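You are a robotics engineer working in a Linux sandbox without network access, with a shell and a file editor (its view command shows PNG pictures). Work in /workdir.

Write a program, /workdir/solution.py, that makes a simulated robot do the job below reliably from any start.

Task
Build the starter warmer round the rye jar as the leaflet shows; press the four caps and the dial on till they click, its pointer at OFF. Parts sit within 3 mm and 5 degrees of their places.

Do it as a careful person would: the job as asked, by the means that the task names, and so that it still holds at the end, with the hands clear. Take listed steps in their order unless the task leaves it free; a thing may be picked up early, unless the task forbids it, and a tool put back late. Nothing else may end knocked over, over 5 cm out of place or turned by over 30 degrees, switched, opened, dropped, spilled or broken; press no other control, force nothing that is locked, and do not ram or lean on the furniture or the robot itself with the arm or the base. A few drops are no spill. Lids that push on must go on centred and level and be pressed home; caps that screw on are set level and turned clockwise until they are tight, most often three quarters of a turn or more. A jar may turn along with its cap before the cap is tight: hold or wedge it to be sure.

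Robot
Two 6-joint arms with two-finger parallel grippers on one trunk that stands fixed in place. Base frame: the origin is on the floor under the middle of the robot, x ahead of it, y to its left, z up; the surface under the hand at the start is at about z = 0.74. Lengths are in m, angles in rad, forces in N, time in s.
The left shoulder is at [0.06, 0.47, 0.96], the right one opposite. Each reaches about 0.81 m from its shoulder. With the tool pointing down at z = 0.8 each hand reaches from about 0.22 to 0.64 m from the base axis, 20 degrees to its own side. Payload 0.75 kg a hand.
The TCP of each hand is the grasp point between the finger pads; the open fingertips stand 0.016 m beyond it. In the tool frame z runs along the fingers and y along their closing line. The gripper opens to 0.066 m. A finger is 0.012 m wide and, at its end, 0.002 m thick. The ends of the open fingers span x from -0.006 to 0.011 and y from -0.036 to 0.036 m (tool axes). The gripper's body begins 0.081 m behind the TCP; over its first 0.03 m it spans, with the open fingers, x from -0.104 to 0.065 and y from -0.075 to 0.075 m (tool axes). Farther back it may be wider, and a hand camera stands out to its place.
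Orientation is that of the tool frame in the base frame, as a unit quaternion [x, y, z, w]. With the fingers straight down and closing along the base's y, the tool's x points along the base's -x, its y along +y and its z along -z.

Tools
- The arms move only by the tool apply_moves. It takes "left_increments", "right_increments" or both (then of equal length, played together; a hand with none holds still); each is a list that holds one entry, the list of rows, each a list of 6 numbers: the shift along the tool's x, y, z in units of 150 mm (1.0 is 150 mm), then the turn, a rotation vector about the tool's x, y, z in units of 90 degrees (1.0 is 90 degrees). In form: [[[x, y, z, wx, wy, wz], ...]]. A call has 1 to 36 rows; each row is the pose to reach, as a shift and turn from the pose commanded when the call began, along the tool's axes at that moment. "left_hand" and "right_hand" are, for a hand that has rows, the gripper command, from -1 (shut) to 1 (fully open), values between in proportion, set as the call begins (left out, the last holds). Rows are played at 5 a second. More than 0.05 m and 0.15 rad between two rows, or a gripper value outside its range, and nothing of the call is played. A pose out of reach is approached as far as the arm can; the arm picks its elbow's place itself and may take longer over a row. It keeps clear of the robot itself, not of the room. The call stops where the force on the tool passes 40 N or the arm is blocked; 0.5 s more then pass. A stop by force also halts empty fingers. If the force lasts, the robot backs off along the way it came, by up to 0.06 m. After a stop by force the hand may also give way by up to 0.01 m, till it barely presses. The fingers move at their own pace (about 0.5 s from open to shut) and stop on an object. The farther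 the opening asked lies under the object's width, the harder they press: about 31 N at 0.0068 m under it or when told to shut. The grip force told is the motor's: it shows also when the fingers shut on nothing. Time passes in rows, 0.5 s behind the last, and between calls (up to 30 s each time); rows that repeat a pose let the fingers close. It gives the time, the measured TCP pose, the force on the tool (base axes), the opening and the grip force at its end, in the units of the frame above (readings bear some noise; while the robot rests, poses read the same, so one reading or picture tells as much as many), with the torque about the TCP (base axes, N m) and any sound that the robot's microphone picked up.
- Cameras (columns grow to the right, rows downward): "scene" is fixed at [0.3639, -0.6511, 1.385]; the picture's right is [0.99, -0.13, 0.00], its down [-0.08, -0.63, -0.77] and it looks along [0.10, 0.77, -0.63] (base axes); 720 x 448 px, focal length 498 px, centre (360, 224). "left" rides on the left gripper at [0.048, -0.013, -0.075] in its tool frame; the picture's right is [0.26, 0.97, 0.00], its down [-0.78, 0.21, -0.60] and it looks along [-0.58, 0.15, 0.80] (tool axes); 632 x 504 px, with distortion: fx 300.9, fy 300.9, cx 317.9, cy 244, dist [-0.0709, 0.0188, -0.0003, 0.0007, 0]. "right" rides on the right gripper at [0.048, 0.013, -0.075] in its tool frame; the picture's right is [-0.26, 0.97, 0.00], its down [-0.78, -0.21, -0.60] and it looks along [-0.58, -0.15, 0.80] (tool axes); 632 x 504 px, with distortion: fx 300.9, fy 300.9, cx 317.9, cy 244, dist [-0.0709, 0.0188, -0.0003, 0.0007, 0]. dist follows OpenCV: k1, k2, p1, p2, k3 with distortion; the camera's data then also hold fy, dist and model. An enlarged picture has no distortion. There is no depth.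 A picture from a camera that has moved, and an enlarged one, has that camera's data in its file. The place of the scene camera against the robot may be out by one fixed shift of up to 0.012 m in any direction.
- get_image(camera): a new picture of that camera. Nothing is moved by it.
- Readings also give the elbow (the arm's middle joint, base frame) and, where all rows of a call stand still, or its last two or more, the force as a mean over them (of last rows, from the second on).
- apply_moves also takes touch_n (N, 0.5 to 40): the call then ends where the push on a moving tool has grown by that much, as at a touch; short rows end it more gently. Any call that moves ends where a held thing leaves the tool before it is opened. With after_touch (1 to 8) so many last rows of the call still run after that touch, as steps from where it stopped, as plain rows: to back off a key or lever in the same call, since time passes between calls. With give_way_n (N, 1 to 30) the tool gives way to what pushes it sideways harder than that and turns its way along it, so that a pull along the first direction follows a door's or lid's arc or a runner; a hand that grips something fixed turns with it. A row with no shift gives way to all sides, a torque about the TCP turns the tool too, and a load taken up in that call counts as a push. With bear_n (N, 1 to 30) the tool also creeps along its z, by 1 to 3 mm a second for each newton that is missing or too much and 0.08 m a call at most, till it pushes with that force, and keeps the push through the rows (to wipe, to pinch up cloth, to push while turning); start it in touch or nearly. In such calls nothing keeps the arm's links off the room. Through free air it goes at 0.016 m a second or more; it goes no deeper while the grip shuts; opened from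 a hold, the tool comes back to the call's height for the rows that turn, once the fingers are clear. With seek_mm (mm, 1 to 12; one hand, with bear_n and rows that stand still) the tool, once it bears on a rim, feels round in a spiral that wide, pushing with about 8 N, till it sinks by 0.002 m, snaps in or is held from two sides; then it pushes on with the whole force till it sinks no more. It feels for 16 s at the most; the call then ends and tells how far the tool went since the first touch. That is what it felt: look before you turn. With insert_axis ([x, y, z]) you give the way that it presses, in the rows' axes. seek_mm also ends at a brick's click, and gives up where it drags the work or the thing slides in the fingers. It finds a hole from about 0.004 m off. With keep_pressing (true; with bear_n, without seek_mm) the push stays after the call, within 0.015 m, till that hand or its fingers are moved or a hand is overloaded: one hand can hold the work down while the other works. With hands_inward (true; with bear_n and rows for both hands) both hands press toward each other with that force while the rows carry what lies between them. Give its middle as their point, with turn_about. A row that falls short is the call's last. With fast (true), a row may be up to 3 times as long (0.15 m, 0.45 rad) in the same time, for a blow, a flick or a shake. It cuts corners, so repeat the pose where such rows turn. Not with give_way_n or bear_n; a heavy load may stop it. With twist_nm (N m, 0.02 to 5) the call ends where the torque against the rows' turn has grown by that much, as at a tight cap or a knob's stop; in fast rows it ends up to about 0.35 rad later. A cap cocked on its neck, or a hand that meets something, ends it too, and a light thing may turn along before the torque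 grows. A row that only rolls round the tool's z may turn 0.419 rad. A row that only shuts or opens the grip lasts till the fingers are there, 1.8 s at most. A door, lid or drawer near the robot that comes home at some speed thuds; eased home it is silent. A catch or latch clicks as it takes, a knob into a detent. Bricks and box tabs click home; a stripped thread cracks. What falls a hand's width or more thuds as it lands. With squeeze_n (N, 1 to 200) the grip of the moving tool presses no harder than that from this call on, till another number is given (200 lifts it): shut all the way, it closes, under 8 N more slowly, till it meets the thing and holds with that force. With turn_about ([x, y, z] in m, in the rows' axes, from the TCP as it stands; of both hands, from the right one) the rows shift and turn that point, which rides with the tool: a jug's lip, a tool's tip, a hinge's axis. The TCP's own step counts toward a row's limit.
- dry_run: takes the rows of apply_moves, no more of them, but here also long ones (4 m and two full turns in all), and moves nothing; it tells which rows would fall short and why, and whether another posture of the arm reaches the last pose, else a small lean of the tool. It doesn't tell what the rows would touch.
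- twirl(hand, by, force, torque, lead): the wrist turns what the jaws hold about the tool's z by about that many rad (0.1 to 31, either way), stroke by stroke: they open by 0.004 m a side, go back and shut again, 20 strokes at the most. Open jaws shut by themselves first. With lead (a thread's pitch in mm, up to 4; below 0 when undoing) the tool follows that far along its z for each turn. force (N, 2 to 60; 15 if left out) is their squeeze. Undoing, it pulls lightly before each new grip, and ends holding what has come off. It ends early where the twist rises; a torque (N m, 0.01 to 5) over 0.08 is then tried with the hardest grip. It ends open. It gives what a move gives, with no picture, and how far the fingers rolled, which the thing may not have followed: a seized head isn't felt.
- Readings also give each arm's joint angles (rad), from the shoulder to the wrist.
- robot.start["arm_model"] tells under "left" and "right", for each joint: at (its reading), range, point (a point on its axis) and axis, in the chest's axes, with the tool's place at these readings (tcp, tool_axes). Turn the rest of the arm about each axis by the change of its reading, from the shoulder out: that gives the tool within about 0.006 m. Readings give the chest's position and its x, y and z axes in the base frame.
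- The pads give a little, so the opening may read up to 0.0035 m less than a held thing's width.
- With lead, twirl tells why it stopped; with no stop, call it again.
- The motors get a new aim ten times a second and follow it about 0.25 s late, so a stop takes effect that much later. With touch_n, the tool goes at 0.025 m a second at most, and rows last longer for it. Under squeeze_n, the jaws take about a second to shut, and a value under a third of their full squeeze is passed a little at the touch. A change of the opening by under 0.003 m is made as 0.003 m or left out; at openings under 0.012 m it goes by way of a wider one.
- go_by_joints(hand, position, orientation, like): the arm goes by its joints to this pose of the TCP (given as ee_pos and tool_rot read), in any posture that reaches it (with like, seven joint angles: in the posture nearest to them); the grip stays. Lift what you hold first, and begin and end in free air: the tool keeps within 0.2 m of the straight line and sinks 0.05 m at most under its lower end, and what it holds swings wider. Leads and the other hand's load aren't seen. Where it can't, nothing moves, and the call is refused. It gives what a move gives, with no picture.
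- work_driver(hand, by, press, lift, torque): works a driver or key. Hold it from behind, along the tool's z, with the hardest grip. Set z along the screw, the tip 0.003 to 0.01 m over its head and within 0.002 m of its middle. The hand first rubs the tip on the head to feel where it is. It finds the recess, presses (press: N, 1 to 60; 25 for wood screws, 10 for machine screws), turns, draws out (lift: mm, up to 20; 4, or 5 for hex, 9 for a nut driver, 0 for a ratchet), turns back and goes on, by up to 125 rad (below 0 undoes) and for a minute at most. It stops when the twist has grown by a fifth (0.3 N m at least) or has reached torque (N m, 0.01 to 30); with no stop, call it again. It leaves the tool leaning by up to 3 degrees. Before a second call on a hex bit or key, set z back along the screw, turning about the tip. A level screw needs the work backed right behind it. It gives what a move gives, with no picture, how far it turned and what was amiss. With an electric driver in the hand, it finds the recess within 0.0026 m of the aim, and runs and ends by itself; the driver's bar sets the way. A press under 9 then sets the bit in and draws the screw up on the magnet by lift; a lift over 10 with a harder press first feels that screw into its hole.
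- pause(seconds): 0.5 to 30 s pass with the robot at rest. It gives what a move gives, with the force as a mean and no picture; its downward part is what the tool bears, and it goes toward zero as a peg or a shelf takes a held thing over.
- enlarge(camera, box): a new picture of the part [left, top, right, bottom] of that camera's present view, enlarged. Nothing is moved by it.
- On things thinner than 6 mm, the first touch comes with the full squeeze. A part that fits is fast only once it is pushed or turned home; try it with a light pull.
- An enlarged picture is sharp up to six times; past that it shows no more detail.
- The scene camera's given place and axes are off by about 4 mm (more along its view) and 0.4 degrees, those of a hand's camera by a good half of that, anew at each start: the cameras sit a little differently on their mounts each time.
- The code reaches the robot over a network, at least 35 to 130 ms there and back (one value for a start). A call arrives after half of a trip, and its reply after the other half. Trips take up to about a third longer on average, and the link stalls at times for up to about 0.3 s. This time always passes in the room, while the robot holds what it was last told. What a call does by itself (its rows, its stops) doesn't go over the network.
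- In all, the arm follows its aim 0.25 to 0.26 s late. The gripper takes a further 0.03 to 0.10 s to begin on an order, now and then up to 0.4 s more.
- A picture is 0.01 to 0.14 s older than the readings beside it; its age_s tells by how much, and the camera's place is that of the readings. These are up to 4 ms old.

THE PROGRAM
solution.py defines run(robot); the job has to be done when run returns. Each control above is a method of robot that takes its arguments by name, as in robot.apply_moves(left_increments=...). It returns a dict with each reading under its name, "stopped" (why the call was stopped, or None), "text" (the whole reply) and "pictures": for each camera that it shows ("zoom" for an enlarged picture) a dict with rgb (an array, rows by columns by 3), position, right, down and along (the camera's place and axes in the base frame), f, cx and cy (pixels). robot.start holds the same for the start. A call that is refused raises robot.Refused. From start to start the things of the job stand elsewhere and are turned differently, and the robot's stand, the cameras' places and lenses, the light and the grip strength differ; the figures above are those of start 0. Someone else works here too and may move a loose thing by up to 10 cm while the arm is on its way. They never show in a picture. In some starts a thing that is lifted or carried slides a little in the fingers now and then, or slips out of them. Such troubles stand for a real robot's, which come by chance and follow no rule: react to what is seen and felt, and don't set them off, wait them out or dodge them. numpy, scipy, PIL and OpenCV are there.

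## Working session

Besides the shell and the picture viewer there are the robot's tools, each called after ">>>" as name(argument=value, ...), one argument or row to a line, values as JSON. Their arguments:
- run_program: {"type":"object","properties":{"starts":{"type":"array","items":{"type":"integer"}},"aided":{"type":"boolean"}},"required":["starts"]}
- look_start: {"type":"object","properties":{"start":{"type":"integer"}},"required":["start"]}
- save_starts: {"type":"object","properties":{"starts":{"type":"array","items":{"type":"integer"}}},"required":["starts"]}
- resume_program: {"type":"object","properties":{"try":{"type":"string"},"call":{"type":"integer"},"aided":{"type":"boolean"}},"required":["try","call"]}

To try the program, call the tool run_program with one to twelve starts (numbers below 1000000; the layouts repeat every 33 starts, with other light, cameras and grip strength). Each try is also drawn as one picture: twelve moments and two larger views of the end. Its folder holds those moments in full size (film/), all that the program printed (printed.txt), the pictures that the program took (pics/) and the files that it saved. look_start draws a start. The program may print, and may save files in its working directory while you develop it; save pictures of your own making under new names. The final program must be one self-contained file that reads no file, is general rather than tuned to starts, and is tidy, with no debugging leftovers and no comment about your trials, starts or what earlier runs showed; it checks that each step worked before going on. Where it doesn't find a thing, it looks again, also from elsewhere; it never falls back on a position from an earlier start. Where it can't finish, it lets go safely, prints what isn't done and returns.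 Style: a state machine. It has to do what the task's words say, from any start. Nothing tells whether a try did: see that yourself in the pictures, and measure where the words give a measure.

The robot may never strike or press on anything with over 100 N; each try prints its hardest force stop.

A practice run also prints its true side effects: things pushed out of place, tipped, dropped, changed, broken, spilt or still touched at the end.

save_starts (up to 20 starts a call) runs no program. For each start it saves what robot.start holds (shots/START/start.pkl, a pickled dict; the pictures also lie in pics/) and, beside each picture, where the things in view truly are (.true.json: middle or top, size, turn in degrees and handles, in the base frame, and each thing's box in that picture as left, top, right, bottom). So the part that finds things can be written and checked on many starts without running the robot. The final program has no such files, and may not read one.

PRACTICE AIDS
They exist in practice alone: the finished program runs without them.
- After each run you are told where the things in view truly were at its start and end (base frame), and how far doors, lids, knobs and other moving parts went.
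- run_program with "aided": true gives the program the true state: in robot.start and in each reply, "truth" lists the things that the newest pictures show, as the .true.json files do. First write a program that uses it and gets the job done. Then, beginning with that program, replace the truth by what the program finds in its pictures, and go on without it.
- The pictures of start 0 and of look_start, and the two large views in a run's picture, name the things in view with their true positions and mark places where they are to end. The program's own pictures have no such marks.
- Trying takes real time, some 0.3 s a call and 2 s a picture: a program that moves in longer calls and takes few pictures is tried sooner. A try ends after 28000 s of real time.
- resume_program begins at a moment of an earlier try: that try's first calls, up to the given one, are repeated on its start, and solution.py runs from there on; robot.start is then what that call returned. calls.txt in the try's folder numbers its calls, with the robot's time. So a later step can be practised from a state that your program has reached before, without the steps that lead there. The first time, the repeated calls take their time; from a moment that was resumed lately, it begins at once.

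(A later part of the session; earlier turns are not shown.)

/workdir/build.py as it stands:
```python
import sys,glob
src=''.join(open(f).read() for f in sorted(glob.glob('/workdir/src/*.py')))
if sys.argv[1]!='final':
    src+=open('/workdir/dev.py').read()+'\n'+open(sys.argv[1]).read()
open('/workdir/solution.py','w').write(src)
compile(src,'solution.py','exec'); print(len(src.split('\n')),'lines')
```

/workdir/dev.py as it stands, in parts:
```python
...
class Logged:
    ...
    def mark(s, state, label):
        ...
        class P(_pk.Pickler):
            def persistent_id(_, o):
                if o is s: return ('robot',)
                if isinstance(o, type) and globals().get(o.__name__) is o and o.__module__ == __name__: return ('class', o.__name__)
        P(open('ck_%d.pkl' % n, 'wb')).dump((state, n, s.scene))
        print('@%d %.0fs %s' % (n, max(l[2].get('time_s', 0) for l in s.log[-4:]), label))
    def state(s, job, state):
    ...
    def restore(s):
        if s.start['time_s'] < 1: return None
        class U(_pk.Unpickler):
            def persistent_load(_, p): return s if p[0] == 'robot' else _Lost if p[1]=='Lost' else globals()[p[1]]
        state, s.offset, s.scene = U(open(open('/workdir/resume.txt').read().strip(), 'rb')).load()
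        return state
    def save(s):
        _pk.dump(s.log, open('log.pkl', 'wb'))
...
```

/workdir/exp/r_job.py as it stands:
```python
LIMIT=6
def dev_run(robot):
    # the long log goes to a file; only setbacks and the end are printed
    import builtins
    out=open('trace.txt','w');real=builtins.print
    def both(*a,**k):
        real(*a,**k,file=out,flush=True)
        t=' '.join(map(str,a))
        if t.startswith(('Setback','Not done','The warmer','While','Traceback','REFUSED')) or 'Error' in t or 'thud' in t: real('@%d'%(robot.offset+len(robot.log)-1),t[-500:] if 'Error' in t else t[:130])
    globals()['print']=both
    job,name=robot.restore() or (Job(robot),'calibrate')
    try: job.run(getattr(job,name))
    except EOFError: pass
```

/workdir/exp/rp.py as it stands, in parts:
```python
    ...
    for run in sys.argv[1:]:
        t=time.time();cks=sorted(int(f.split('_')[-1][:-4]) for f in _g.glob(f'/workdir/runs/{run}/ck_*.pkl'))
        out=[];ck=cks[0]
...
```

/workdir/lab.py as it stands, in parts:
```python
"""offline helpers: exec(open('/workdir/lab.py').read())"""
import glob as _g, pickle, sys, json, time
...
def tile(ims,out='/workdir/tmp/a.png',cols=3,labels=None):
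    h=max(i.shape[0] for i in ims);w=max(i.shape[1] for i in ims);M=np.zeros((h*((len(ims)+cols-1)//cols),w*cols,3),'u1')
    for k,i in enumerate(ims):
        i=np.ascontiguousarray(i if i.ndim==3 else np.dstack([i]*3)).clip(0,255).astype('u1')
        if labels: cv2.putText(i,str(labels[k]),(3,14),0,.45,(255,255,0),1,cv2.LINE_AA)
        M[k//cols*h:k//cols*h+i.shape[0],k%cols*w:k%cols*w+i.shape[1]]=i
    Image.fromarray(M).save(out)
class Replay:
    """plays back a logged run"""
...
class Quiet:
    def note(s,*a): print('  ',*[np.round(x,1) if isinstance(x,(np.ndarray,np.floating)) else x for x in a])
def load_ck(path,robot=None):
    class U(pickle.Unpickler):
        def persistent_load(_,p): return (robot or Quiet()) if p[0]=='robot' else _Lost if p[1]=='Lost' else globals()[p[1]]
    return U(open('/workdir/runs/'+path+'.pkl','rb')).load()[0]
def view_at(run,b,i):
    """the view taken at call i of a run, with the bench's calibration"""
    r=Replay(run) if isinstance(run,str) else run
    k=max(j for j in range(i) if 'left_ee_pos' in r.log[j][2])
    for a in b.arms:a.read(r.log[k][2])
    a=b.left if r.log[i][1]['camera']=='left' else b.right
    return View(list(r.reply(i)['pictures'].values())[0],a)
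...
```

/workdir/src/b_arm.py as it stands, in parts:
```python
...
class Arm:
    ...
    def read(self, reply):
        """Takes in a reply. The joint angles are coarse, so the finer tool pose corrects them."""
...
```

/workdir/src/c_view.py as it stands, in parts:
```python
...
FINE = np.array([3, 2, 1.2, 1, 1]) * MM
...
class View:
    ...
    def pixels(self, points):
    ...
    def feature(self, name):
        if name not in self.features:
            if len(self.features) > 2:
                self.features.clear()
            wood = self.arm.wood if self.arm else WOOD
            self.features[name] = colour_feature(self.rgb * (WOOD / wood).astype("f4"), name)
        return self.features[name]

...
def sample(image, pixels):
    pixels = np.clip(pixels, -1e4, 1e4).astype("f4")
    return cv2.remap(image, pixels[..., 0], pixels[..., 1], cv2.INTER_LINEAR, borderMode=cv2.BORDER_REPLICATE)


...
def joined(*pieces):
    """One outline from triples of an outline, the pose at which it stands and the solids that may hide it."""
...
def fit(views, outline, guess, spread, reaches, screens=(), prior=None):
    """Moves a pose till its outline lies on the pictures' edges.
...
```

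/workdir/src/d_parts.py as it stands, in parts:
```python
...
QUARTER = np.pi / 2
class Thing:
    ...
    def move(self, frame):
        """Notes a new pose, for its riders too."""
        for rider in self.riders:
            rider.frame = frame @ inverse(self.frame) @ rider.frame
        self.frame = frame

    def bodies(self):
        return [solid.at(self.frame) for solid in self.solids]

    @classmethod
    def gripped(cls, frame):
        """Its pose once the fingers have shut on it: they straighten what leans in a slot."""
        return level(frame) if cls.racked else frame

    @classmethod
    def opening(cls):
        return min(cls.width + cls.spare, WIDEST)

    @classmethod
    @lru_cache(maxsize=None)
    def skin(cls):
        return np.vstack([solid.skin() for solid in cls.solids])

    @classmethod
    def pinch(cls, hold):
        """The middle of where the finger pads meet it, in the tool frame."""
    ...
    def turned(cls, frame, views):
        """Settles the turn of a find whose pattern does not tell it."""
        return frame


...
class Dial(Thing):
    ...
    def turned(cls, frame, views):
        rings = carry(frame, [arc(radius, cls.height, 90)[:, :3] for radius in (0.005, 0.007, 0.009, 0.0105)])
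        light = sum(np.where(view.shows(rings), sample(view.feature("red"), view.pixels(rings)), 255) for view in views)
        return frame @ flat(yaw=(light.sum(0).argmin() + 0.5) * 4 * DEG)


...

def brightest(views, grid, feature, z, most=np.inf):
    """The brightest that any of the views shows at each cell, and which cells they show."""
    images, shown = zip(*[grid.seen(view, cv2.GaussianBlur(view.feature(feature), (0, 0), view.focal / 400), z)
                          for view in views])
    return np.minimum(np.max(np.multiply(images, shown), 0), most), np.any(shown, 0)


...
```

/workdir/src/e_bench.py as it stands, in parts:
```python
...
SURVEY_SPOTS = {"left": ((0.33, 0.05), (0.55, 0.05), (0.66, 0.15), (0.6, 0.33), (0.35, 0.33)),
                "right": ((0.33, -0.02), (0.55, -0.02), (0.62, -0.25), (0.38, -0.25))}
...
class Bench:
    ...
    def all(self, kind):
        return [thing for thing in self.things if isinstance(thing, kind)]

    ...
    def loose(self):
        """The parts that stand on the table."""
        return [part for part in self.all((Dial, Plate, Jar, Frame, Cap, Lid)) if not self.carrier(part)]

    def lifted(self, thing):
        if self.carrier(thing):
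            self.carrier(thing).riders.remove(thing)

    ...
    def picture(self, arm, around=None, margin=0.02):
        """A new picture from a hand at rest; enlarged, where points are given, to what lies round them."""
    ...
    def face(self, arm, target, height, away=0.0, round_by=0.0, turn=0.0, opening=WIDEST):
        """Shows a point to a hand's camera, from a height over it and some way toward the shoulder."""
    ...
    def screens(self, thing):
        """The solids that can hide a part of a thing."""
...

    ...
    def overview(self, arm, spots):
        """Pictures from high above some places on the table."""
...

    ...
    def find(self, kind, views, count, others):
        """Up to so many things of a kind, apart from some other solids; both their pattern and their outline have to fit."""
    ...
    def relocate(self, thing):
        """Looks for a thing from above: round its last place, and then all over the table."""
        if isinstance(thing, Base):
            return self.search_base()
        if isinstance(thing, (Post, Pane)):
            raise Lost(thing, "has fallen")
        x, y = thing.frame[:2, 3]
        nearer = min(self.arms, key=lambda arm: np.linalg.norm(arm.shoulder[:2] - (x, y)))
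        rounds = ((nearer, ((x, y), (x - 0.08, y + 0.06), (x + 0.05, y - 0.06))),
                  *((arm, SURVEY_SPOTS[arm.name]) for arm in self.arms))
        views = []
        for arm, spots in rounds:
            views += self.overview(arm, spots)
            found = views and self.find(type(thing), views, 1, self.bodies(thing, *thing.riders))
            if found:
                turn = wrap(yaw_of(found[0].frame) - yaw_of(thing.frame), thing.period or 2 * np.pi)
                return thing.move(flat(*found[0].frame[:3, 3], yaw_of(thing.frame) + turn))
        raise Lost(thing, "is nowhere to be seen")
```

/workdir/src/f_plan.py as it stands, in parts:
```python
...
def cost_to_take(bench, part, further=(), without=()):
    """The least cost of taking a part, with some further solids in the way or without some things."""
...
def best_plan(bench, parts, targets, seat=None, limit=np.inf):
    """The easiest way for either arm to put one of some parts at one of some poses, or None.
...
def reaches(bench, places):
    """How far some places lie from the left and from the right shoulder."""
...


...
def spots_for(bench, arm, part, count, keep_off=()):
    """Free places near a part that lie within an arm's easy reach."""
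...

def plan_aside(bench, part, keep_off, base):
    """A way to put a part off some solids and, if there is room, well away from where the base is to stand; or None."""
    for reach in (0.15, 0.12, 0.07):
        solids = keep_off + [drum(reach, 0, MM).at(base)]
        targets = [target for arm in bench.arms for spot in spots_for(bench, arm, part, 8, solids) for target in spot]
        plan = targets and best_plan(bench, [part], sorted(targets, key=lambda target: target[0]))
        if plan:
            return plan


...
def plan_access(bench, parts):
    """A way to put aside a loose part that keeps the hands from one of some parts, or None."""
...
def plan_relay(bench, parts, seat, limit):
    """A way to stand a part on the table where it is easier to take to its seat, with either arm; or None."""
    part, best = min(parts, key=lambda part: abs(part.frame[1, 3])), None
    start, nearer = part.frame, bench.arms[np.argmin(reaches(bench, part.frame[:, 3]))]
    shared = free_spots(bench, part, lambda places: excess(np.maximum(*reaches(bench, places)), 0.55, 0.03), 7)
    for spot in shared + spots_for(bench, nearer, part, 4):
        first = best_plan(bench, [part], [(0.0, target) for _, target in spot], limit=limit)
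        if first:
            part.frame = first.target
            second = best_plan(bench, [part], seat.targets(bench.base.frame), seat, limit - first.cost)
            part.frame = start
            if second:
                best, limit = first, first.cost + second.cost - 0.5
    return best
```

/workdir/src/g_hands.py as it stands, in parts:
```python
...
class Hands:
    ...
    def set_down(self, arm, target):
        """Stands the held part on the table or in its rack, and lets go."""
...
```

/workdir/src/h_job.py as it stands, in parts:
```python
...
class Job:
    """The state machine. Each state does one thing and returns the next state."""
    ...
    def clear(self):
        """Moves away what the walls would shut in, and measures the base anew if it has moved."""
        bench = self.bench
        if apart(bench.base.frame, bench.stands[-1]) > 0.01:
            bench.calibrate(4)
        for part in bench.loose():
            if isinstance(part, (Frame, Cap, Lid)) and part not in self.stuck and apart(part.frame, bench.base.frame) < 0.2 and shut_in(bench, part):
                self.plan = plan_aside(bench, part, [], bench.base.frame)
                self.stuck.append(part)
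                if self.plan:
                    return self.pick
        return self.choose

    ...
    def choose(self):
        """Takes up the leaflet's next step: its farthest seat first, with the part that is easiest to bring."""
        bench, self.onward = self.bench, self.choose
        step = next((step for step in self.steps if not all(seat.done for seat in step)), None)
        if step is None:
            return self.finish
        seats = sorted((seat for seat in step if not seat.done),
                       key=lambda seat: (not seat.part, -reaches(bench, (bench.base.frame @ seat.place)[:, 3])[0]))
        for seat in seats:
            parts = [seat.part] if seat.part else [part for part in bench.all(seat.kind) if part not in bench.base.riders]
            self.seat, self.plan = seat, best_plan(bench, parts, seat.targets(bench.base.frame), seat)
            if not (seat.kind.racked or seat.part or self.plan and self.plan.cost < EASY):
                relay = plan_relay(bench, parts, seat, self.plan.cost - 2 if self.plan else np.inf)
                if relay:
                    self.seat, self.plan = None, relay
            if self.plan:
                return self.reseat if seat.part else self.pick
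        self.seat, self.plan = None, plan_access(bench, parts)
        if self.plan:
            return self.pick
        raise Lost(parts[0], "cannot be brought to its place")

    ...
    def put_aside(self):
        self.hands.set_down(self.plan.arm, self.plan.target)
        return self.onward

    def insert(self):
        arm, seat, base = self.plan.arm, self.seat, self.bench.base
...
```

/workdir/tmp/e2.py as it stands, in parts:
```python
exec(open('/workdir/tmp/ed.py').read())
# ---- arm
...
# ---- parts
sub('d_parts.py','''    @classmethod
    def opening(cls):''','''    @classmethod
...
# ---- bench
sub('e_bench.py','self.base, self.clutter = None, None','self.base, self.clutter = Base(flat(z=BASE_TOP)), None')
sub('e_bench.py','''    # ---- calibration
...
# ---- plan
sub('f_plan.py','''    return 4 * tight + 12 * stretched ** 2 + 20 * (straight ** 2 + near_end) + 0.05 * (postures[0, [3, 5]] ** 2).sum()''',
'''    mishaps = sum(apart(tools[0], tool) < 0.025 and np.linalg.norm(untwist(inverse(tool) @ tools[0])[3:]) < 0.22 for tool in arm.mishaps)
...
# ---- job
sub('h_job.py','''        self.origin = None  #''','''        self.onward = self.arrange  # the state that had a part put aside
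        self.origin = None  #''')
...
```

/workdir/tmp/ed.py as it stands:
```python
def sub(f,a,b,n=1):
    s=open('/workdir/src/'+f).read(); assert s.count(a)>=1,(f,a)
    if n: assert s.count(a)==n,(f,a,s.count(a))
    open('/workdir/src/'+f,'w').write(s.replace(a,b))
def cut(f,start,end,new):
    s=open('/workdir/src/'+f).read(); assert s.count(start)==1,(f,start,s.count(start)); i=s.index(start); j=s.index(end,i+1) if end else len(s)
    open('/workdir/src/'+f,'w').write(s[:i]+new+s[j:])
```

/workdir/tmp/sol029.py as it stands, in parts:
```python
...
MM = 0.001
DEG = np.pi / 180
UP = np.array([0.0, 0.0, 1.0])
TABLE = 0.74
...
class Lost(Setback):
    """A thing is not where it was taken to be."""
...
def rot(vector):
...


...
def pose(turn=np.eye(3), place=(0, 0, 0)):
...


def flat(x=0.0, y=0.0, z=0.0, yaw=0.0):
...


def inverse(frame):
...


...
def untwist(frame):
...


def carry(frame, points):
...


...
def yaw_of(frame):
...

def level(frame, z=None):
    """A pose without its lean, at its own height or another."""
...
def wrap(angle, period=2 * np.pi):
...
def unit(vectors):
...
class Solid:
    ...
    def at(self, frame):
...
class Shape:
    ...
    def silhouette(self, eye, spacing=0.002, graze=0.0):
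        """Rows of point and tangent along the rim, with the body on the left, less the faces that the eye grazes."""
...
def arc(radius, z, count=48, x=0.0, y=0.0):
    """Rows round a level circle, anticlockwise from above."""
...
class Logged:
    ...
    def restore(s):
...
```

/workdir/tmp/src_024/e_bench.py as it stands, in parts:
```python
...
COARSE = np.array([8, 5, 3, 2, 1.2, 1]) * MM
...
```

View /workdir/tmp/a.png

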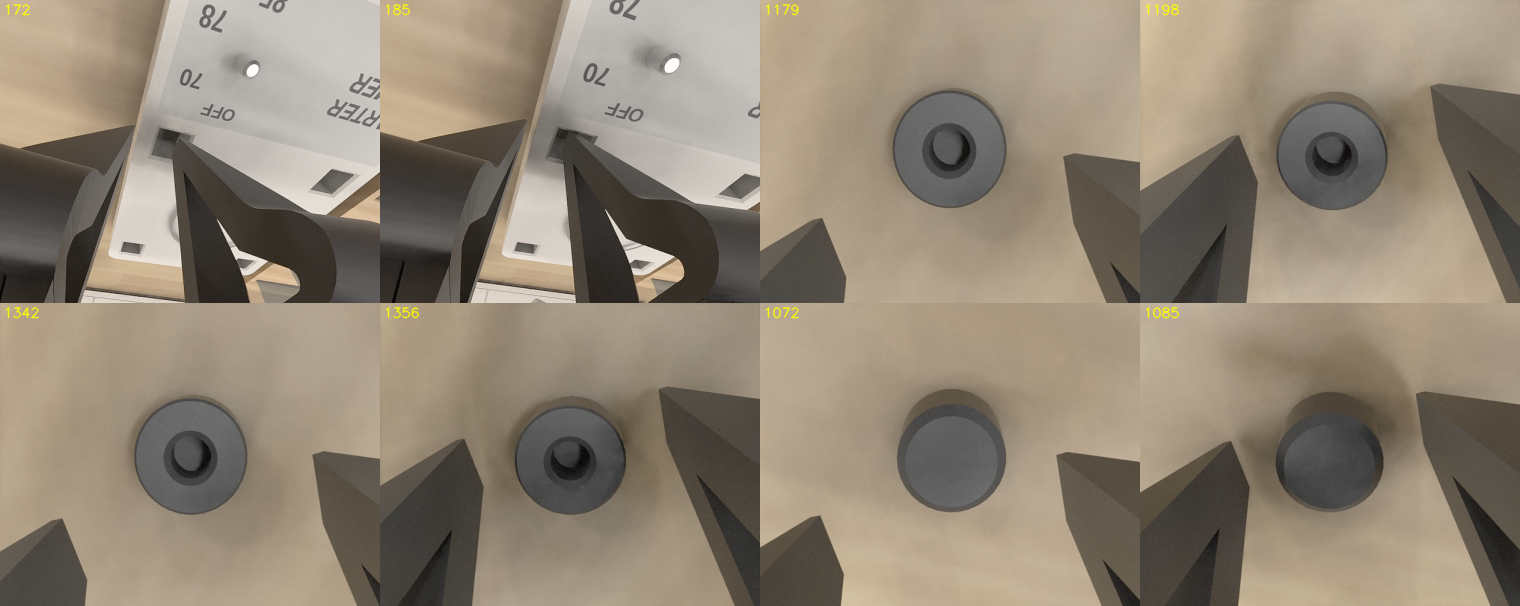

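```bash
cd /workdir && cat > tmp/e3.py <<'E'
exec(open('/workdir/tmp/ed.py').read())
sub('d_parts.py','''    @classmethod
    def outline(cls, eye):
        pointer = cls.pointer.silhouette(eye, 0.0007)
        return [("teal", -1, cls.shape.silhouette(eye)), ("red", -1, pointer[abs(pointer[:, 3]) > 0.5])]
''','''    @classmethod
    def rim(cls, eye):
        return [("teal", -1, cls.shape.silhouette(eye))]

    @classmethod
    def outline(cls, eye):
        pointer = cls.pointer.silhouette(eye, 0.0007)
        return cls.rim(eye) + [("red", -1, pointer[abs(pointer[:, 3]) > 0.5])]
''')
sub('d_parts.py','''    @classmethod
    def outline(cls, eye):
        return [("red", -1, cls.shape.silhouette(eye))]
''','''    @classmethod
    def rim(cls, eye):
        return [("red", -1, cls.shape.silhouette(eye))]

    outline = rim
''')
sub('d_parts.py','''def brightest(''','''class Toppled(Thing):
    """The dial or a cap that lies on its side, with its top toward x, or stands on its head."""
    grips, tilts = ((0.0, 0.0, (0, np.pi)),), (-45, 50)


def resting(kind, tip):
    """The pose of a round part that is tipped about y and touches the table, its middle over the origin."""
    height = kind.radius * abs(np.sin(tip)) + kind.height / 2 * abs(np.cos(tip))
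    return pose(rot([0, tip, 0]), height * UP) @ flat(z=-kind.height / 2)


@lru_cache(maxsize=None)
def toppled(kind, angle):
    """The kind of thing that a round part is once it has tipped over by a quarter or half a turn."""
    class Tipped(Toppled):
        name, upright, tip, attitude, width = "toppled " + kind.name, kind, angle, resting(kind, angle), kind.width
        solids = [kind.solids[0].at(attitude)]
        height = solids[0].corners[:, 2].max()
        lowest = max(height / 2 - 0.005, kind.lowest)
        outline = staticmethod(joined((kind.rim, attitude, ())))

    return Tipped


def hollowness(foot, views):
    """How much darker the middle of a face is than its rest, beyond what leaves doubt of a hole; 0 for an unseen face."""
    rings = carry(foot, [arc(radius, 0)[:, :3] for radius in (0.0033, 0.0063)])
    shades = [np.median(sample(view.feature("red"), view.pixels(rings)), 1) for view in views
              if unit(foot[:3, 3] - view.eye) @ foot[:3, 2] > 0.35]
    return np.mean([0.88 - middle / (rest + 1) for middle, rest in shades]) if shades else 0.0


def brightest(''')
sub('e_bench.py','(Dial, Plate, Jar, Frame, Cap, Lid))','(Dial, Plate, Jar, Frame, Cap, Lid, Toppled))')
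cut('e_bench.py','''        x, y = thing.frame[:2, 3]
        nearer''',None,'''        kind, (x, y) = thing.upright if isinstance(thing, Toppled) else type(thing), thing.frame[:2, 3]
        rounds = ((self.nearer(thing.frame), ((x, y), (x - 0.08, y + 0.06), (x + 0.05, y - 0.06))),
                  *((arm, SURVEY_SPOTS[arm.name]) for arm in self.arms))
        views = []
        for arm, spots in rounds:
            views += self.overview(arm, spots)
            found = views and self.find(kind, views, 1, self.bodies(thing, *thing.riders))
            if found:
                turn = wrap(yaw_of(found[0].frame) - yaw_of(thing.frame), thing.period or 2 * np.pi)
                thing.move(flat(*found[0].frame[:3, 3], yaw_of(thing.frame) + turn))
                if kind.clicks:
                    self.things[self.things.index(thing)] = self.inspect(thing, kind)
                return
        raise Lost(thing, "is nowhere to be seen")

    def inspect(self, part, kind):
        """Looks from close by at whether the dial or a cap stands, lies or is upside down; returns it as what it is."""
        arm, lying = self.nearer(part.frame), toppled(kind, QUARTER)
        views = [self.picture(arm, part.bodies()[0].corners, 0.025) for side in np.array([0, 70, -70]) * DEG
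                 if self.face(arm, part.frame[:3, 3], 0.17, 0.1, side, side)]
        guesses = [(kind.rim, np.eye(4), 0.0)] + [(lying.outline, lying.attitude, yaw) for yaw in np.arange(0, np.pi, 20 * DEG)]
        found, attitude = max(((fit(views, outline, part.frame @ flat(yaw=yaw), [0.006, 0.006, 0.001, 1e-3, 1e-3, 0.2], COARSE,
                                    self.screens(part)), attitude) for outline, attitude, yaw in guesses),
                              key=lambda pair: pair[0].support)
        frame = level(found.frame, TABLE)
        ends = found.frame @ attitude, found.frame @ attitude @ pose(rot([np.pi, 0, 0]), kind.height * UP)
        reversed_ = hollowness(ends[1], views) > hollowness(ends[0], views)
        self.robot.note("inspect", kind.name, round(found.support, 2), found.count, attitude is lying.attitude,
                        round(hollowness(ends[0], views), 2), round(hollowness(ends[1], views), 2), frame[:2, 3] * 1e3, yaw_of(frame) / DEG)
        if found.support < 0.4:
            raise Lost(part, "does not show from close by")
        if attitude is lying.attitude:
            return lying(frame @ flat(yaw=np.pi * reversed_))
        return toppled(kind, np.pi)(frame) if reversed_ else kind(kind.turned(frame, views))
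''')
sub('e_bench.py','''    def lifted(self, thing):''','''    def nearer(self, frame):
        return min(self.arms, key=lambda arm: np.linalg.norm(arm.shoulder[:2] - frame[:2, 3]))

    def lifted(self, thing):''')
sub('f_plan.py',"bench.arms[np.argmin(reaches(bench, part.frame[:, 3]))]","bench.nearer(part.frame)")
sub('f_plan.py','''def plan_aside(''','''def cheapest_first(targets):
    return sorted(targets, key=lambda target: target[0])


def plan_aside(''')
sub('f_plan.py','sorted(targets, key=lambda target: target[0]))\n        if plan','cheapest_first(targets))\n        if plan')
s=open('/workdir/src/f_plan.py').read()
s+='''

def plan_righting(bench, part):
    """A way to tip a toppled part a quarter turn toward upright or else to lay it where that can be done; or None."""
    def tipped(spots):
        return cheapest_first((cost + lean / 10, spot @ resting(part.upright, part.tip - QUARTER + lean * DEG) @ inverse(part.attitude))
                              for cost, spot in spots for lean in (0, 10, 20))

    spots = cheapest_first((cost, spot @ flat(yaw=yaw)) for arm in bench.arms for (cost, spot), *_ in spots_for(bench, arm, part, 6)
                           for yaw in np.arange(8) * 45 * DEG)
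    start, plan = part.frame, spots and best_plan(bench, [part], tipped(spots))
    for cost, spot in spots:
        if not plan:
            part.frame = spot
            onward = best_plan(bench, [part], tipped([(cost, spot)]))
            part.frame = start
            plan = onward and best_plan(bench, [part], [(cost, spot)])
    return plan
'''
open('/workdir/src/f_plan.py','w').write(s)
sub('h_job.py','''        self.hands.set_down(self.plan.arm, self.plan.target)
        return self.onward''','''        self.hands.set_down(self.plan.arm, self.plan.target)
        if isinstance(self.plan.part, Toppled):
            self.bench.relocate(self.plan.part)
        return self.onward''')
sub('h_job.py','''            return self.finish
        seats = sorted(''','''            return self.finish
        for part in bench.all(Toppled):
            self.seat, self.plan = None, plan_righting(bench, part)
            if self.plan:
                return self.pick
            if all(other in bench.base.riders for other in bench.all(part.upright)) and part.upright is step[0].kind:
                raise Lost(part, "cannot be stood up")
        seats = sorted(''')
sub('h_job.py','isinstance(part, (Frame, Cap, Lid)) and','isinstance(part, (Frame, Cap, Lid, Toppled)) and')
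E
python3 tmp/e3.py && python3 - <<'E'
s=open('/workdir/dev.py').read()
s=s.replace("""                if o is s: return ('robot',)
""","""                if o is s: return ('robot',)
                if isinstance(o, type) and o.__name__ == 'Tipped': return ('tipped', o.upright.__name__, o.tip)
""").replace("""return s if p[0] == 'robot' else _Lost""","""return s if p[0] == 'robot' else toppled(globals()[p[1]], p[2]) if p[0] == 'tipped' else _Lost""")
s=s.replace("""        return state
    def save""","""        for a in state[0].bench.arms: a.__dict__.setdefault('mishaps', []); a.__dict__.setdefault('first_hold', a.hold)
        state[0].__dict__.setdefault('onward', state[0].choose)
        return state
    def save""")
open('/workdir/dev.py','w').write(s)
s=open('/workdir/lab.py').read()
s=s.replace("if p[0]=='robot' else _Lost","if p[0]=='robot' else toppled(globals()[p[1]],p[2]) if p[0]=='tipped' else _Lost")
s=s.replace("""    return U(open('/workdir/runs/'+path+'.pkl','rb')).load()[0]""","""    state=U(open('/workdir/runs/'+path+'.pkl','rb')).load()[0]
    for a in state[0].bench.arms: a.__dict__.setdefault('mishaps', []); a.__dict__.setdefault('first_hold', a.hold)
    return state""")
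open('/workdir/lab.py','w').write(s)
E
cat > exp/t_right.py <<'E'
"""offline: can toppled parts be righted on real benches?"""
exec(open('/workdir/lab.py').read())
rng=np.random.default_rng(0)
for run in sys.argv[1:]:
    cks=sorted(int(f.split('_')[-1][:-4]) for f in _g.glob(f'/workdir/runs/{run}/ck_*.pkl'))
    for kind,want in((Dial,0),(Cap,0),(Cap,12)):
        for c in cks:
            job,n=load_ck(f'{run}/ck_{c}')
            if n=='choose' and len(job.bench.base.riders)>=want: break
        b=job.bench;old=[p for p in b.loose() if isinstance(p,kind)];old=old[rng.integers(len(old))]
        part=toppled(kind,np.pi)(old.frame@flat(yaw=rng.uniform(0,6.3))) if rng.random()<.5 else toppled(kind,QUARTER)(old.frame@flat(yaw=rng.uniform(0,6.3)))
        b.things[b.things.index(old)]=part;out=[f'{kind.name} {part.tip/DEG:.0f}']
        for k in range(5):
            t=time.time();p=plan_righting(b,part)
            if not p: out.append('NONE %.0fs'%(time.time()-t));break
            end=p.target@p.hold;tipped=p.target[2,2]<.9
            out.append('%s%s %.0f>%.0f c%.0f %.0fs'%('' if tipped else 'lay ',p.arm.name[0],np.arcsin(-p.hold[2,0])/DEG,np.arcsin(-end[2,0])/DEG,p.cost,time.time()-t))
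            if tipped and part.tip<2: break
            mid=carry(p.target@part.attitude,kind.height/2*UP);y=p.target[:3,1]
            new=toppled(kind,QUARTER if tipped else part.tip)(flat(*mid[:2],TABLE,np.arctan2(y[1],y[0])-QUARTER));b.things[b.things.index(part)]=new;part=new
        print(run,' | '.join(out),flush=True)
E
timeout 560 python3 exp/t_right.py 032_start19 032_start38 032_start39 032_start40 032_start43 032_start45
```

```text
032_start19 dial 90 | NONE 20s
032_start19 cap 180 | r -15>55 c3 5s | r -20>50 c3 5s
032_start19 cap 90 | lay r -5>-5 c0 4s | r -15>55 c6 4s
032_start38 dial 90 | lay l -0>-0 c0 4s | l 30>-40 c5 4s
032_start38 cap 90 | r -15>55 c3 1s
032_start38 cap 90 | r -15>55 c3 2s
032_start39 dial 90 | lay l -0>-0 c1 2s | l 25>-45 c6 6s
032_start39 cap 90 | lay r -0>-0 c0 7s | r -20>50 c3 2s
032_start39 cap 180 | r 25>-45 c5 3s | lay r -5>-5 c0 2s | r 30>-40 c6 5s
032_start40 dial 180 | r -15>55 c4 4s | r -15>55 c3 3s
032_start40 cap 90 | r -20>50 c3 3s
032_start40 cap 90 | r -15>55 c3 3s
032_start43 dial 90 | l 25>-45 c4 4s
032_start43 cap 180 | NONE 19s
032_start43 cap 90 | lay r -5>-5 c0 5s | r -15>55 c5 2s
032_start45 dial 180 | lay l -5>-5 c1 5s | l -15>55 c3 4s | l -15>55 c3 4s
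032_start45 cap 90 | r -15>55 c5 7s
032_start45 cap 90 | r -20>50 c3 3s
```

```bash
cd /workdir && cat > tmp/v6.py <<'E'
exec(open('/workdir/lab.py').read())
for run,kind in(('032_start19',Dial),('032_start43',Cap)):
    cks=sorted(int(f.split('_')[-1][:-4]) for f in _g.glob(f'/workdir/runs/{run}/ck_*.pkl'))
    for c in cks:
        job,n=load_ck(f'{run}/ck_{c}')
        if n=='choose': break
    b=job.bench
    for old in [p for p in b.loose() if isinstance(p,kind)]:
        i=b.things.index(old);res=[]
        for yaw in np.arange(6)*30*DEG:
            part=toppled(kind,QUARTER)(old.frame@flat(yaw=yaw));b.things[i]=part;res.append(round(float(cost_to_take(b,part)),1))
        print(run,old.frame[:2,3],res,[[ (s[0][1][:2,3].round(2).tolist(),round(s[0][0],1)) for s in spots_for(b,a,part,6)] for a in b.arms] if kind is Dial else '');b.things[i]=old
E
python3 tmp/v6.py
```

```text
032_start19 [0.264 0.171] [inf, 0.2, 1.2, inf, inf, inf] [[([0.29, 0.18], np.float64(0.1)), ([0.27, 0.21], np.float64(0.2)), ([0.32, 0.18], np.float64(0.2)), ([0.3, 0.21], np.float64(0.2)), ([0.29, 0.23], np.float64(0.3)), ([0.33, 0.2], np.float64(0.3))], [([0.3, -0.07], np.float64(1.0)), ([0.33, -0.07], np.float64(1.0)), ([0.31, -0.09], np.float64(1.1)), ([0.34, -0.11], np.float64(1.2)), ([0.36, -0.06], np.float64(1.2)), ([0.28, -0.1], np.float64(1.5))]]
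032_start43 [ 0.28  -0.072] [0.1, 1.0, 4.9, inf, 5.0, 1.1] 
032_start43 [0.396 0.296] [0.4, 0.5, 1.6, 1.3, 0.1, 0.1] 
032_start43 [ 0.287 -0.129] [0.6, 0.1, 0.0, 1.0, 2.1, 2.3] 
032_start43 [0.396 0.36 ] [0.9, 0.6, inf, 3.4, 0.2, 1.1] 
```

```bash
cd /workdir && python3 - <<'E'
exec(open('/workdir/tmp/ed.py').read())
sub('f_plan.py','''(cost + lean / 10, spot @ resting(part.upright, part.tip - QUARTER + lean * DEG) @ inverse(part.attitude))
                              for cost, spot in spots for lean in (0, 10, 20))''','''(cost + toll, spot @ resting(part.upright, part.tip - QUARTER + lean * DEG) @ inverse(part.attitude))
                              for cost, spot in spots for lean, toll in ((10, 0), (20, 1), (30, 6)))''')
sub('f_plan.py','spots_for(bench, arm, part, 6)','spots_for(bench, arm, part, 12)')
sub('f_plan.py','''    start, plan = part.frame, spots and best_plan(bench, [part], tipped(spots))
''','''    if cost_to_take(bench, part) == np.inf:
        return plan_access(bench, [part])
    start, plan = part.frame, spots and best_plan(bench, [part], tipped(spots))
''')
E
timeout 560 python3 exp/t_right.py 032_start19 032_start38 032_start39 032_start40 032_start43 032_start45 032_start44 032_start47 032_start48 032_start46
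```

```text
032_start19 dial 90 | NONE 0s
032_start19 cap 180 | r -15>55 c2 6s | r -20>50 c2 7s
032_start19 cap 90 | lay r -5>-5 c0 6s | r -15>55 c4 8s
032_start38 dial 90 | lay l -0>-0 c0 10s | l 30>-40 c4 7s
032_start38 cap 90 | r -15>55 c2 1s
032_start38 cap 90 | r -15>55 c2 5s
032_start39 dial 90 | l 15>-45 c9 4s
032_start39 cap 90 | r 15>-45 c9 7s
032_start39 cap 180 | r -15>55 c2 6s | r -15>55 c2 5s
032_start40 dial 180 | r -15>55 c3 6s | r -15>55 c2 6s
032_start40 cap 90 | r -20>50 c2 6s
032_start40 cap 90 | r -15>55 c2 4s
032_start43 dial 90 | l 25>-45 c3 9s
032_start43 cap 180 | NONE 1s
032_start43 cap 90 | lay r -5>-5 c0 4s | r 15>-45 c9 5s
032_start45 dial 180 | l 15>-45 c8 6s | l 30>-40 c5 8s
032_start45 cap 90 | r -15>55 c4 6s
032_start45 cap 90 | r -15>55 c2 7s
032_start44 dial 90 | r -15>55 c2 4s
032_start44 cap 90 | r -20>50 c2 6s
032_start44 cap 90 | r -5>55 c10 3s
032_start47 dial 90 | lay l -25>-25 c4 16s | l 35>-35 c8 16s
032_start47 cap 90 | r -20>50 c3 2s
032_start47 cap 180 | NONE 0s
032_start48 dial 180 | l -10>50 c7 5s | l 15>-45 c9 5s
032_start48 cap 180 | r -5>55 c8 5s | r -20>50 c2 5s
032_start48 cap 180 | r -15>55 c2 2s | r 25>-45 c2 6s
032_start46 dial 90 | l -20>50 c3 4s
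032_start46 cap 180 | l -20>50 c4 7s | r 15>-45 c9 6s
032_start46 cap 180 | lay l 20>20 c1 12s | l 30>-40 c5 18s | l 30>-40 c3 9s
```

```bash
cd /workdir && python3 - <<'E'
exec(open('/workdir/tmp/ed.py').read())
sub('f_plan.py','''    if cost_to_take(bench, part) == np.inf:
        return plan_access(bench, [part])
''','''    if part.tip > QUARTER:
        part.frame = min((part.frame @ flat(yaw=yaw) for yaw in np.arange(6) * 30 * DEG),
                         key=lambda frame: cost_to_take(bench, type(part)(frame), without=[part]))
    if cost_to_take(bench, part) == np.inf:
        return plan_access(bench, [part])
''')
E
cat > exp/r_right.py <<'E'
LIMIT=4
def dev_run(robot):
    job,name=robot.restore()
    real=job.choose
    def choose():
        if not job.bench.all(Toppled): print('righted');return None
        return real()
    job.choose=choose;job.arrange=choose
    robot.mark=lambda *a:print('@',robot.offset+len(robot.log)-1)
    try: job.run(getattr(job,name))
    except EOFError: pass
E
echo /workdir/runs/032_start41/ck_163.pkl > resume.txt; python3 build.py exp/r_right.py
```

```text
2393 lines
```

>>> resume_program(
  try="032_start41",
  call=163,
)

```text
start 41: the program ran to its end; ended at 409 s after 133 calls; force stops 0; side effects: none; picture: runs/033_start41/film.png
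truly, at the start (base frame, m): warmer base middle [0.429, 0.088, 0.762], turned -87.0 degrees; heat plate middle [0.28, 0.219, 0.746], turned -24.0 degrees; rye starter jar middle [0.585, -0.025, 0.778], turned -37.0 degrees; corner post middle [0.39, 0.343, 0.813], turned -91.0 degrees; warmer pane middle [0.411, 0.236, 0.794], turned -90.0 degrees; corner post middle [0.44, 0.342, 0.813], turned -91.0 degrees; warmer pane middle [0.456, 0.236, 0.794], turned -90.0 degrees; corner post middle [0.49, 0.341, 0.813], turned -91.0 degrees; warmer pane middle [0.501, 0.236, 0.794], turned -90.0 degrees; corner post middle [0.54, 0.34, 0.813], turned -91.0 degrees; warmer pane middle [0.546, 0.236, 0.794], turned -90.0 degrees; top frame middle [0.426, -0.28, 0.744], turned -100.0 degrees; warmer lid middle [0.425, -0.08, 0.755], turned -125.0 degrees; post cap middle [0.282, -0.01, 0.746], turned -113.0 degrees; post cap middle [0.268, 0.071, 0.746], turned 70.0 degrees; post cap middle [0.274, -0.151, 0.746], turned -55.0 degrees
truly, at the end (base frame, m): warmer base middle [0.429, 0.088, 0.762], turned -87.0 degrees; heat plate middle [0.3, 0.254, 0.746], turned -53.0 degrees; rye starter jar middle [0.585, -0.025, 0.778], turned -37.0 degrees; corner post middle [0.39, 0.343, 0.813], turned -91.0 degrees; warmer pane middle [0.411, 0.236, 0.794], turned -90.0 degrees; corner post middle [0.44, 0.342, 0.813], turned -91.0 degrees; warmer pane middle [0.456, 0.236, 0.794], turned -90.0 degrees; corner post middle [0.49, 0.341, 0.813], turned -91.0 degrees; warmer pane middle [0.501, 0.236, 0.794], turned -90.0 degrees; corner post middle [0.54, 0.34, 0.813], turned -91.0 degrees; warmer pane middle [0.546, 0.236, 0.794], turned -90.0 degrees; top frame middle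 [0.426, -0.28, 0.744], turned -100.0 degrees; warmer lid middle [0.486, -0.139, 0.755], turned -140.0 degrees; post cap middle [0.282, -0.01, 0.746], turned -113.0 degrees; post cap middle [0.363, -0.072, 0.746], turned -176.0 degrees; post cap middle [0.274, -0.151, 0.746], turned -55.0 degrees
@ 163
   inspect cap 1.0 120 False 0.0 0.4 [339.5 -62.5] 14.8
@ 173
pick toppled cap right tilt -15 cost 1.8 [ 0.34  -0.063] -> [ 0.346 -0.054] 30
   sight toppled cap [ 0.1  0.5 -2.1 -1.5 -1.6 -2.6] 0.92 55
   glide -0.7,1.0,12/1 -1.2,-0.2,10/2 -1.1,-0.3,10/1 -0.7,0.2,9/2 -1.1,-0.5,7/1 -0.8,-0.7,7/2 0.9,1.3,6/1 1.3,0.8,6/1 -0.1,-1.3,4/2 0.1,-1.0,3/2 -0.1,-1.0,2/2 1.3,1.5,-1/1
   sight toppled cap [ 0.1 -0.1 -2.  -0.6 -0.3  4.2] 0.93 56
   grip [-2.  -0.7  0.8  1.3  4.   5.6] 16.8
   hold [ 0.  -0.2  0.4 -1.5 -7.7 -2.4] 0.83 20
   glide 0.8,1.2,13/1 0.3,0.7,15/2 0.8,1.0,15/2 0.4,0.4,15/2 -1.0,-0.8,12/2 -0.0,-0.4,9/2 0.9,-0.9,7/3 -0.3,-0.6,5/3 0.3,0.7,2/2 0.5,0.7,2/2 -0.7,1.1,3/3 -1.2,0.3,3/2 -0.2,-0.0,2/2 0.0,0.1,1/2 -0.2,-0.4,-1/2 -0.4,-1.0,6/2 0.8,-0.3,4/1 1.5,0.5,5/1 -1.1,0.5,5/2 0.5,0.6,5/2 -0.6,0.9,6/2 -0.2,0.7,6/2 -0.8,-0.8,6/2 1.3,-0.6,3/2 0.8,-0.5,2/2 0.2,-0.5,1/2 -0.1,-0.5,-0/5
   inspect cap 0.65 120 True 0.0 0.0 [350.8 -67.9] 102.8
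@ 236
pick toppled cap right tilt -15 cost 1.8 [ 0.351 -0.068] -> [ 0.35 -0.06] 0
   sight toppled cap [-0.1  0.2 -3.7 -0.  -4.5  2.3] 1.0 62
   glide -1.0,1.3,10/1 -1.3,-1.3,8/0 -1.1,-1.5,8/2 -0.9,-1.0,7/2 0.4,1.5,5/2 0.3,0.9,6/1 0.3,0.7,5/1 0.3,-0.5,5/1 -0.1,-0.8,3/1 -0.2,-1.1,1/1 0.3,-0.4,1/3 0.5,0.1,0/2
   sight toppled cap [ 0.2 -0.1 -3.4  0.1 -2.8 18.4] 0.79 49
   grip [  0.3  -0.5  -0.  -10.9   1.7  22.6] 16.8
   hold [ -0.6  -0.3   0.7   0.3 -11.5   0.2] 0.83 15
   glide -0.1,1.0,11/2 -0.3,1.7,13/2 0.5,0.8,13/3 0.2,0.1,12/2 -0.1,-0.1,11/3 0.5,0.1,9/2 0.6,0.2,7/2 0.6,1.1,7/2 -0.5,0.3,6/3 -0.4,-1.1,3/2 1.4,-1.0,2/2 0.7,0.2,2/2 0.7,0.3,2/1 -1.5,-0.1,3/3 0.8,-0.4,1/2 0.5,-0.1,1/2 0.4,-0.0,1/2 -0.1,-0.2,-0/3 -0.6,-0.6,6/3 -0.7,-0.6,5/3 0.1,0.1,3/2 0.1,0.3,3/2 -0.5,-0.2,1/2 1.0,1.1,-0/2
   inspect cap 0.88 159 False 0.0 -0.1 [355.1 -71.8] 0.1
@ 296
righted
```

```bash
cd /workdir && cat > tmp/v7.py <<'E'
exec(open('/workdir/lab.py').read())
run=sys.argv[1];r=Replay(run)
z=[i for i in r.files if r.log[i][0]=='enlarge'][::-1]
print(sorted(z))
z=sorted(z)[int(sys.argv[2]):int(sys.argv[3])]
ims=[cv2.resize((255*(np.array(Image.open(r.files[i]).convert('RGB'))/255)**.6).astype('u1'),(300,240),interpolation=cv2.INTER_AREA) for i in z]
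tile(ims,cols=5,labels=z)
E
python3 tmp/v7.py 033_start41 0 15
```

```text
[8, 10, 12, 27, 69, 71, 73, 75, 90, 129, 131, 133]
```

View /workdir/tmp/a.png

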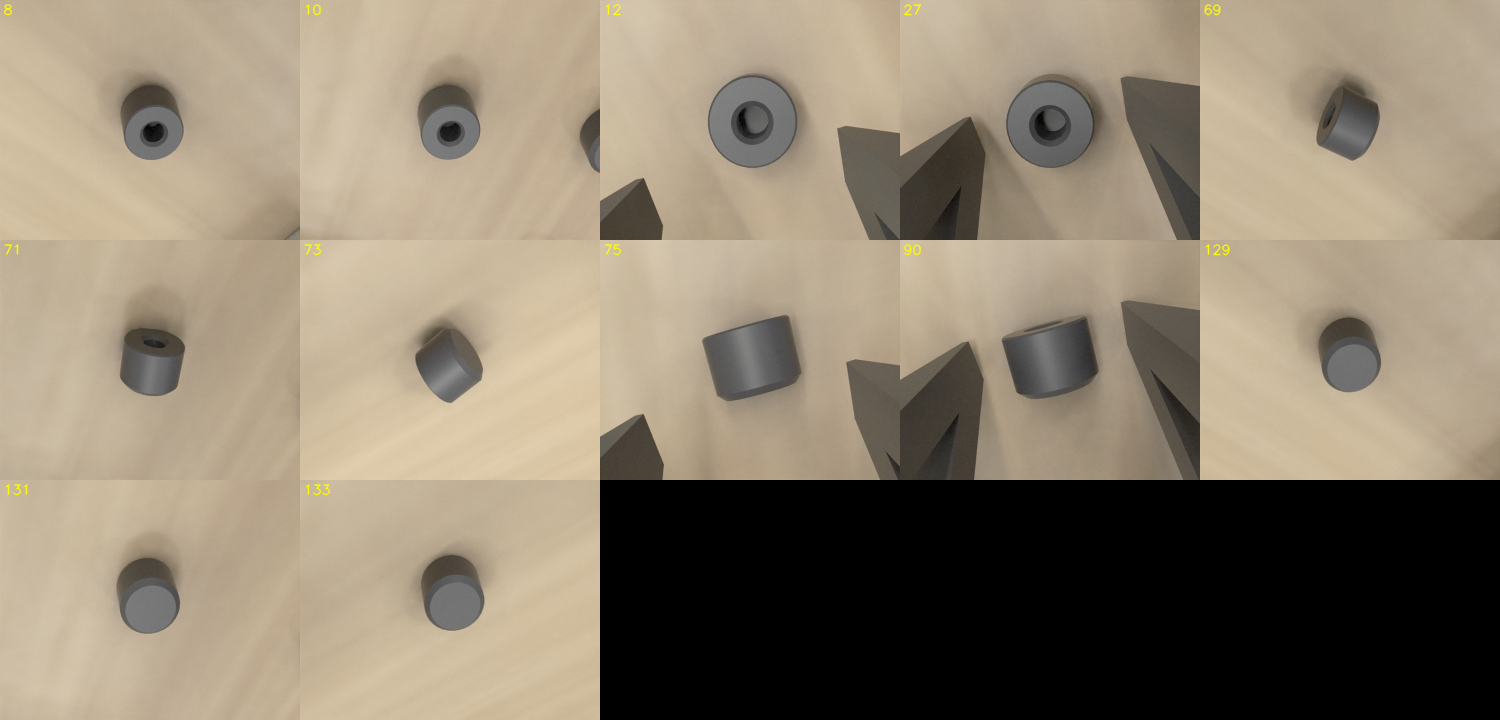

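```bash
cd /workdir && cat > tmp/v8.py <<'E'
exec(open('/workdir/lab.py').read())
run='033_start41';r=Replay(run);b=load_ck('032_start41/ck_163')[0].bench
for idx,kind,fr in(((8,10),toppled(Cap,np.pi),flat(.3395,-.0625,TABLE)),((69,71,73),toppled(Cap,QUARTER),flat(.3508,-.0679,TABLE,102.8*DEG)),((129,131,133),toppled(Cap,0.),flat(.3551,-.0718,TABLE))):
    V=[view_at(r,b,i) for i in idx]
    for zs in(.001,.003):
        f=fit(V,kind.outline,fr,[.006,.006,zs,1e-3,1e-3,.2],COARSE);print(zs,round(f.support,2),untwist(inverse(fr)@f.frame)*1e3)
    for v in V:
        g=fit([v],kind.outline,f.frame,[.002,.002,.002,1e-3,1e-3,.05],FINE)
        for e in(g.frame@kind.attitude,g.frame@kind.attitude@pose(rot([np.pi,0,0]),.013*UP)):
            c=unit(e[:3,3]-v.eye)@e[:3,2]
            if c>.2:
                s=np.median(sample(v.feature('red'),v.pixels(carry(e,[arc(x*MM,0)[:,:3] for x in(1,1.5,2,2.5,3,3.5,4,5,6,6.5,7)]))),1);print('  ',round(g.support,2),round(c,2),(s/s[-2]).round(2),s[-2].round())
E
python3 tmp/v8.py
```

```text
0.001 1.0 [  0.039  -0.011  -1.203   0.014  -0.04  258.124]
0.003 1.0 [  0.04   -0.006  -1.22    0.015  -0.038 257.72 ]
   1.0 0.84 [0.05 0.05 0.06 0.08 0.29 0.51 0.54 1.   1.   1.   1.  ] 74.0
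   1.0 0.85 [0.08 0.09 0.1  0.13 0.26 0.49 0.53 1.   1.   1.   1.  ] 79.0
0.001 0.63 [-0.008  0.051 -1.114  0.001 -0.108  1.935]
0.003 0.64 [-0.005  0.053 -1.13   0.001 -0.114  2.523]
   0.89 0.31 [0.51 0.51 0.53 0.6  0.68 0.69 0.88 1.03 1.01 1.   0.98] 46.0
   0.92 0.45 [0.42 0.36 0.37 0.37 0.69 0.83 0.9  1.01 1.   1.   1.01] 36.0
   0.85 0.22 [1.01 1.   0.99 1.   1.   1.01 0.99 1.   1.   1.   0.99] 61.0
0.001 0.78 [ 0.004 -0.097 -1.128  0.016 -0.042 19.621]
0.003 0.87 [ 0.036 -0.002 -1.243 -0.018 -0.014  4.315]
   1.0 0.85 [1.01 1.01 1.01 1.01 1.   1.   1.01 1.01 1.   1.   1.  ] 70.0
   1.0 0.85 [1. 1. 1. 1. 1. 1. 1. 1. 1. 1. 1.] 77.0
   1.0 0.85 [1.   1.01 1.   1.01 0.99 1.   1.   1.   1.   1.   1.  ] 73.0
```

```bash
cd /workdir && python3 - <<'E'
exec(open('/workdir/tmp/ed.py').read())
cut('d_parts.py','def hollowness','def brightest(','''def end_over_end(kind, frame, view):
    """Above 0 if a view shows the hole in a part's top, or none in its foot; below 0 if it shows the opposite."""
    toward = unit(view.eye - carry(frame, kind.height / 2 * UP)) @ frame[:3, 2]
    rings = carry(frame, [arc(radius, kind.height * (toward > 0))[:, :3] for radius in (0.002, 0.0063)])
    middle, rest = np.median(sample(view.feature("red"), view.pixels(rings)), 1)
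    return (0.8 - middle / (rest + 1)) * toward * (abs(toward) > 0.2)


''')
cut('e_bench.py','''        guesses = [(kind.rim''',None,'''        spread, screens = [0.006, 0.006, 0.002, 0.001, 0.001, 0.2], self.screens(part)
        guesses = [(toppled(kind, 0.0), 0.0)] + [(lying, yaw) for yaw in np.arange(0, np.pi, 20 * DEG)]
        found, shape = max(((fit(views, shape.outline, part.frame @ flat(yaw=yaw), spread, COARSE, screens), shape)
                            for shape, yaw in guesses), key=lambda pair: pair[0].support)
        if found.support < 0.35:
            raise Lost(part, "does not show from close by")
        votes = [end_over_end(kind, fit([view], shape.outline, found.frame, spread, FINE).frame @ shape.attitude, view) for view in views]
        frame = level(found.frame, TABLE)
        self.robot.note("inspect", kind.name, round(found.support, 2), found.count, shape is lying, np.array(votes) * 100, frame[:2, 3] * 1e3, yaw_of(frame) / DEG)
        if shape is lying:
            return lying(frame @ flat(yaw=np.pi * (sum(votes) > 0)))
        return toppled(kind, np.pi)(frame) if sum(votes) > 0 else kind(kind.turned(frame, views))
''')
E
cat exp/r_job.py > exp/r_topple.py && python3 - <<'E'
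s=open('/workdir/exp/r_topple.py').read()
s=s.replace("""    try: job.run(""","""    real_choose=Job.choose;todo=[Dial,Cap];flips=[]
    def choose(self):
        b=self.bench
        lying=[p for p in b.all(Toppled) if p.tip==QUARTER]
        if flips and lying: flips.pop();lying[0].frame=lying[0].frame@flat(yaw=np.pi);print('dev: reversed')
        if todo and not b.all(Toppled):
            k=todo.pop(0);old=b.all(k)[0]
            new=min((toppled(k,0.0)(old.frame@flat(yaw=y*30*DEG)) for y in range(6)),key=lambda p:cost_to_take(b,p,without=[old]))
            b.things[b.things.index(old)]=new;print('dev: topple',k.name)
            if k is Dial: flips.append(1)
        return real_choose(self)
    Job.choose=choose
    try: job.run(""")
open('/workdir/exp/r_topple.py','w').write(s)
E
python3 build.py exp/r_topple.py
```

```text
2405 lines
```

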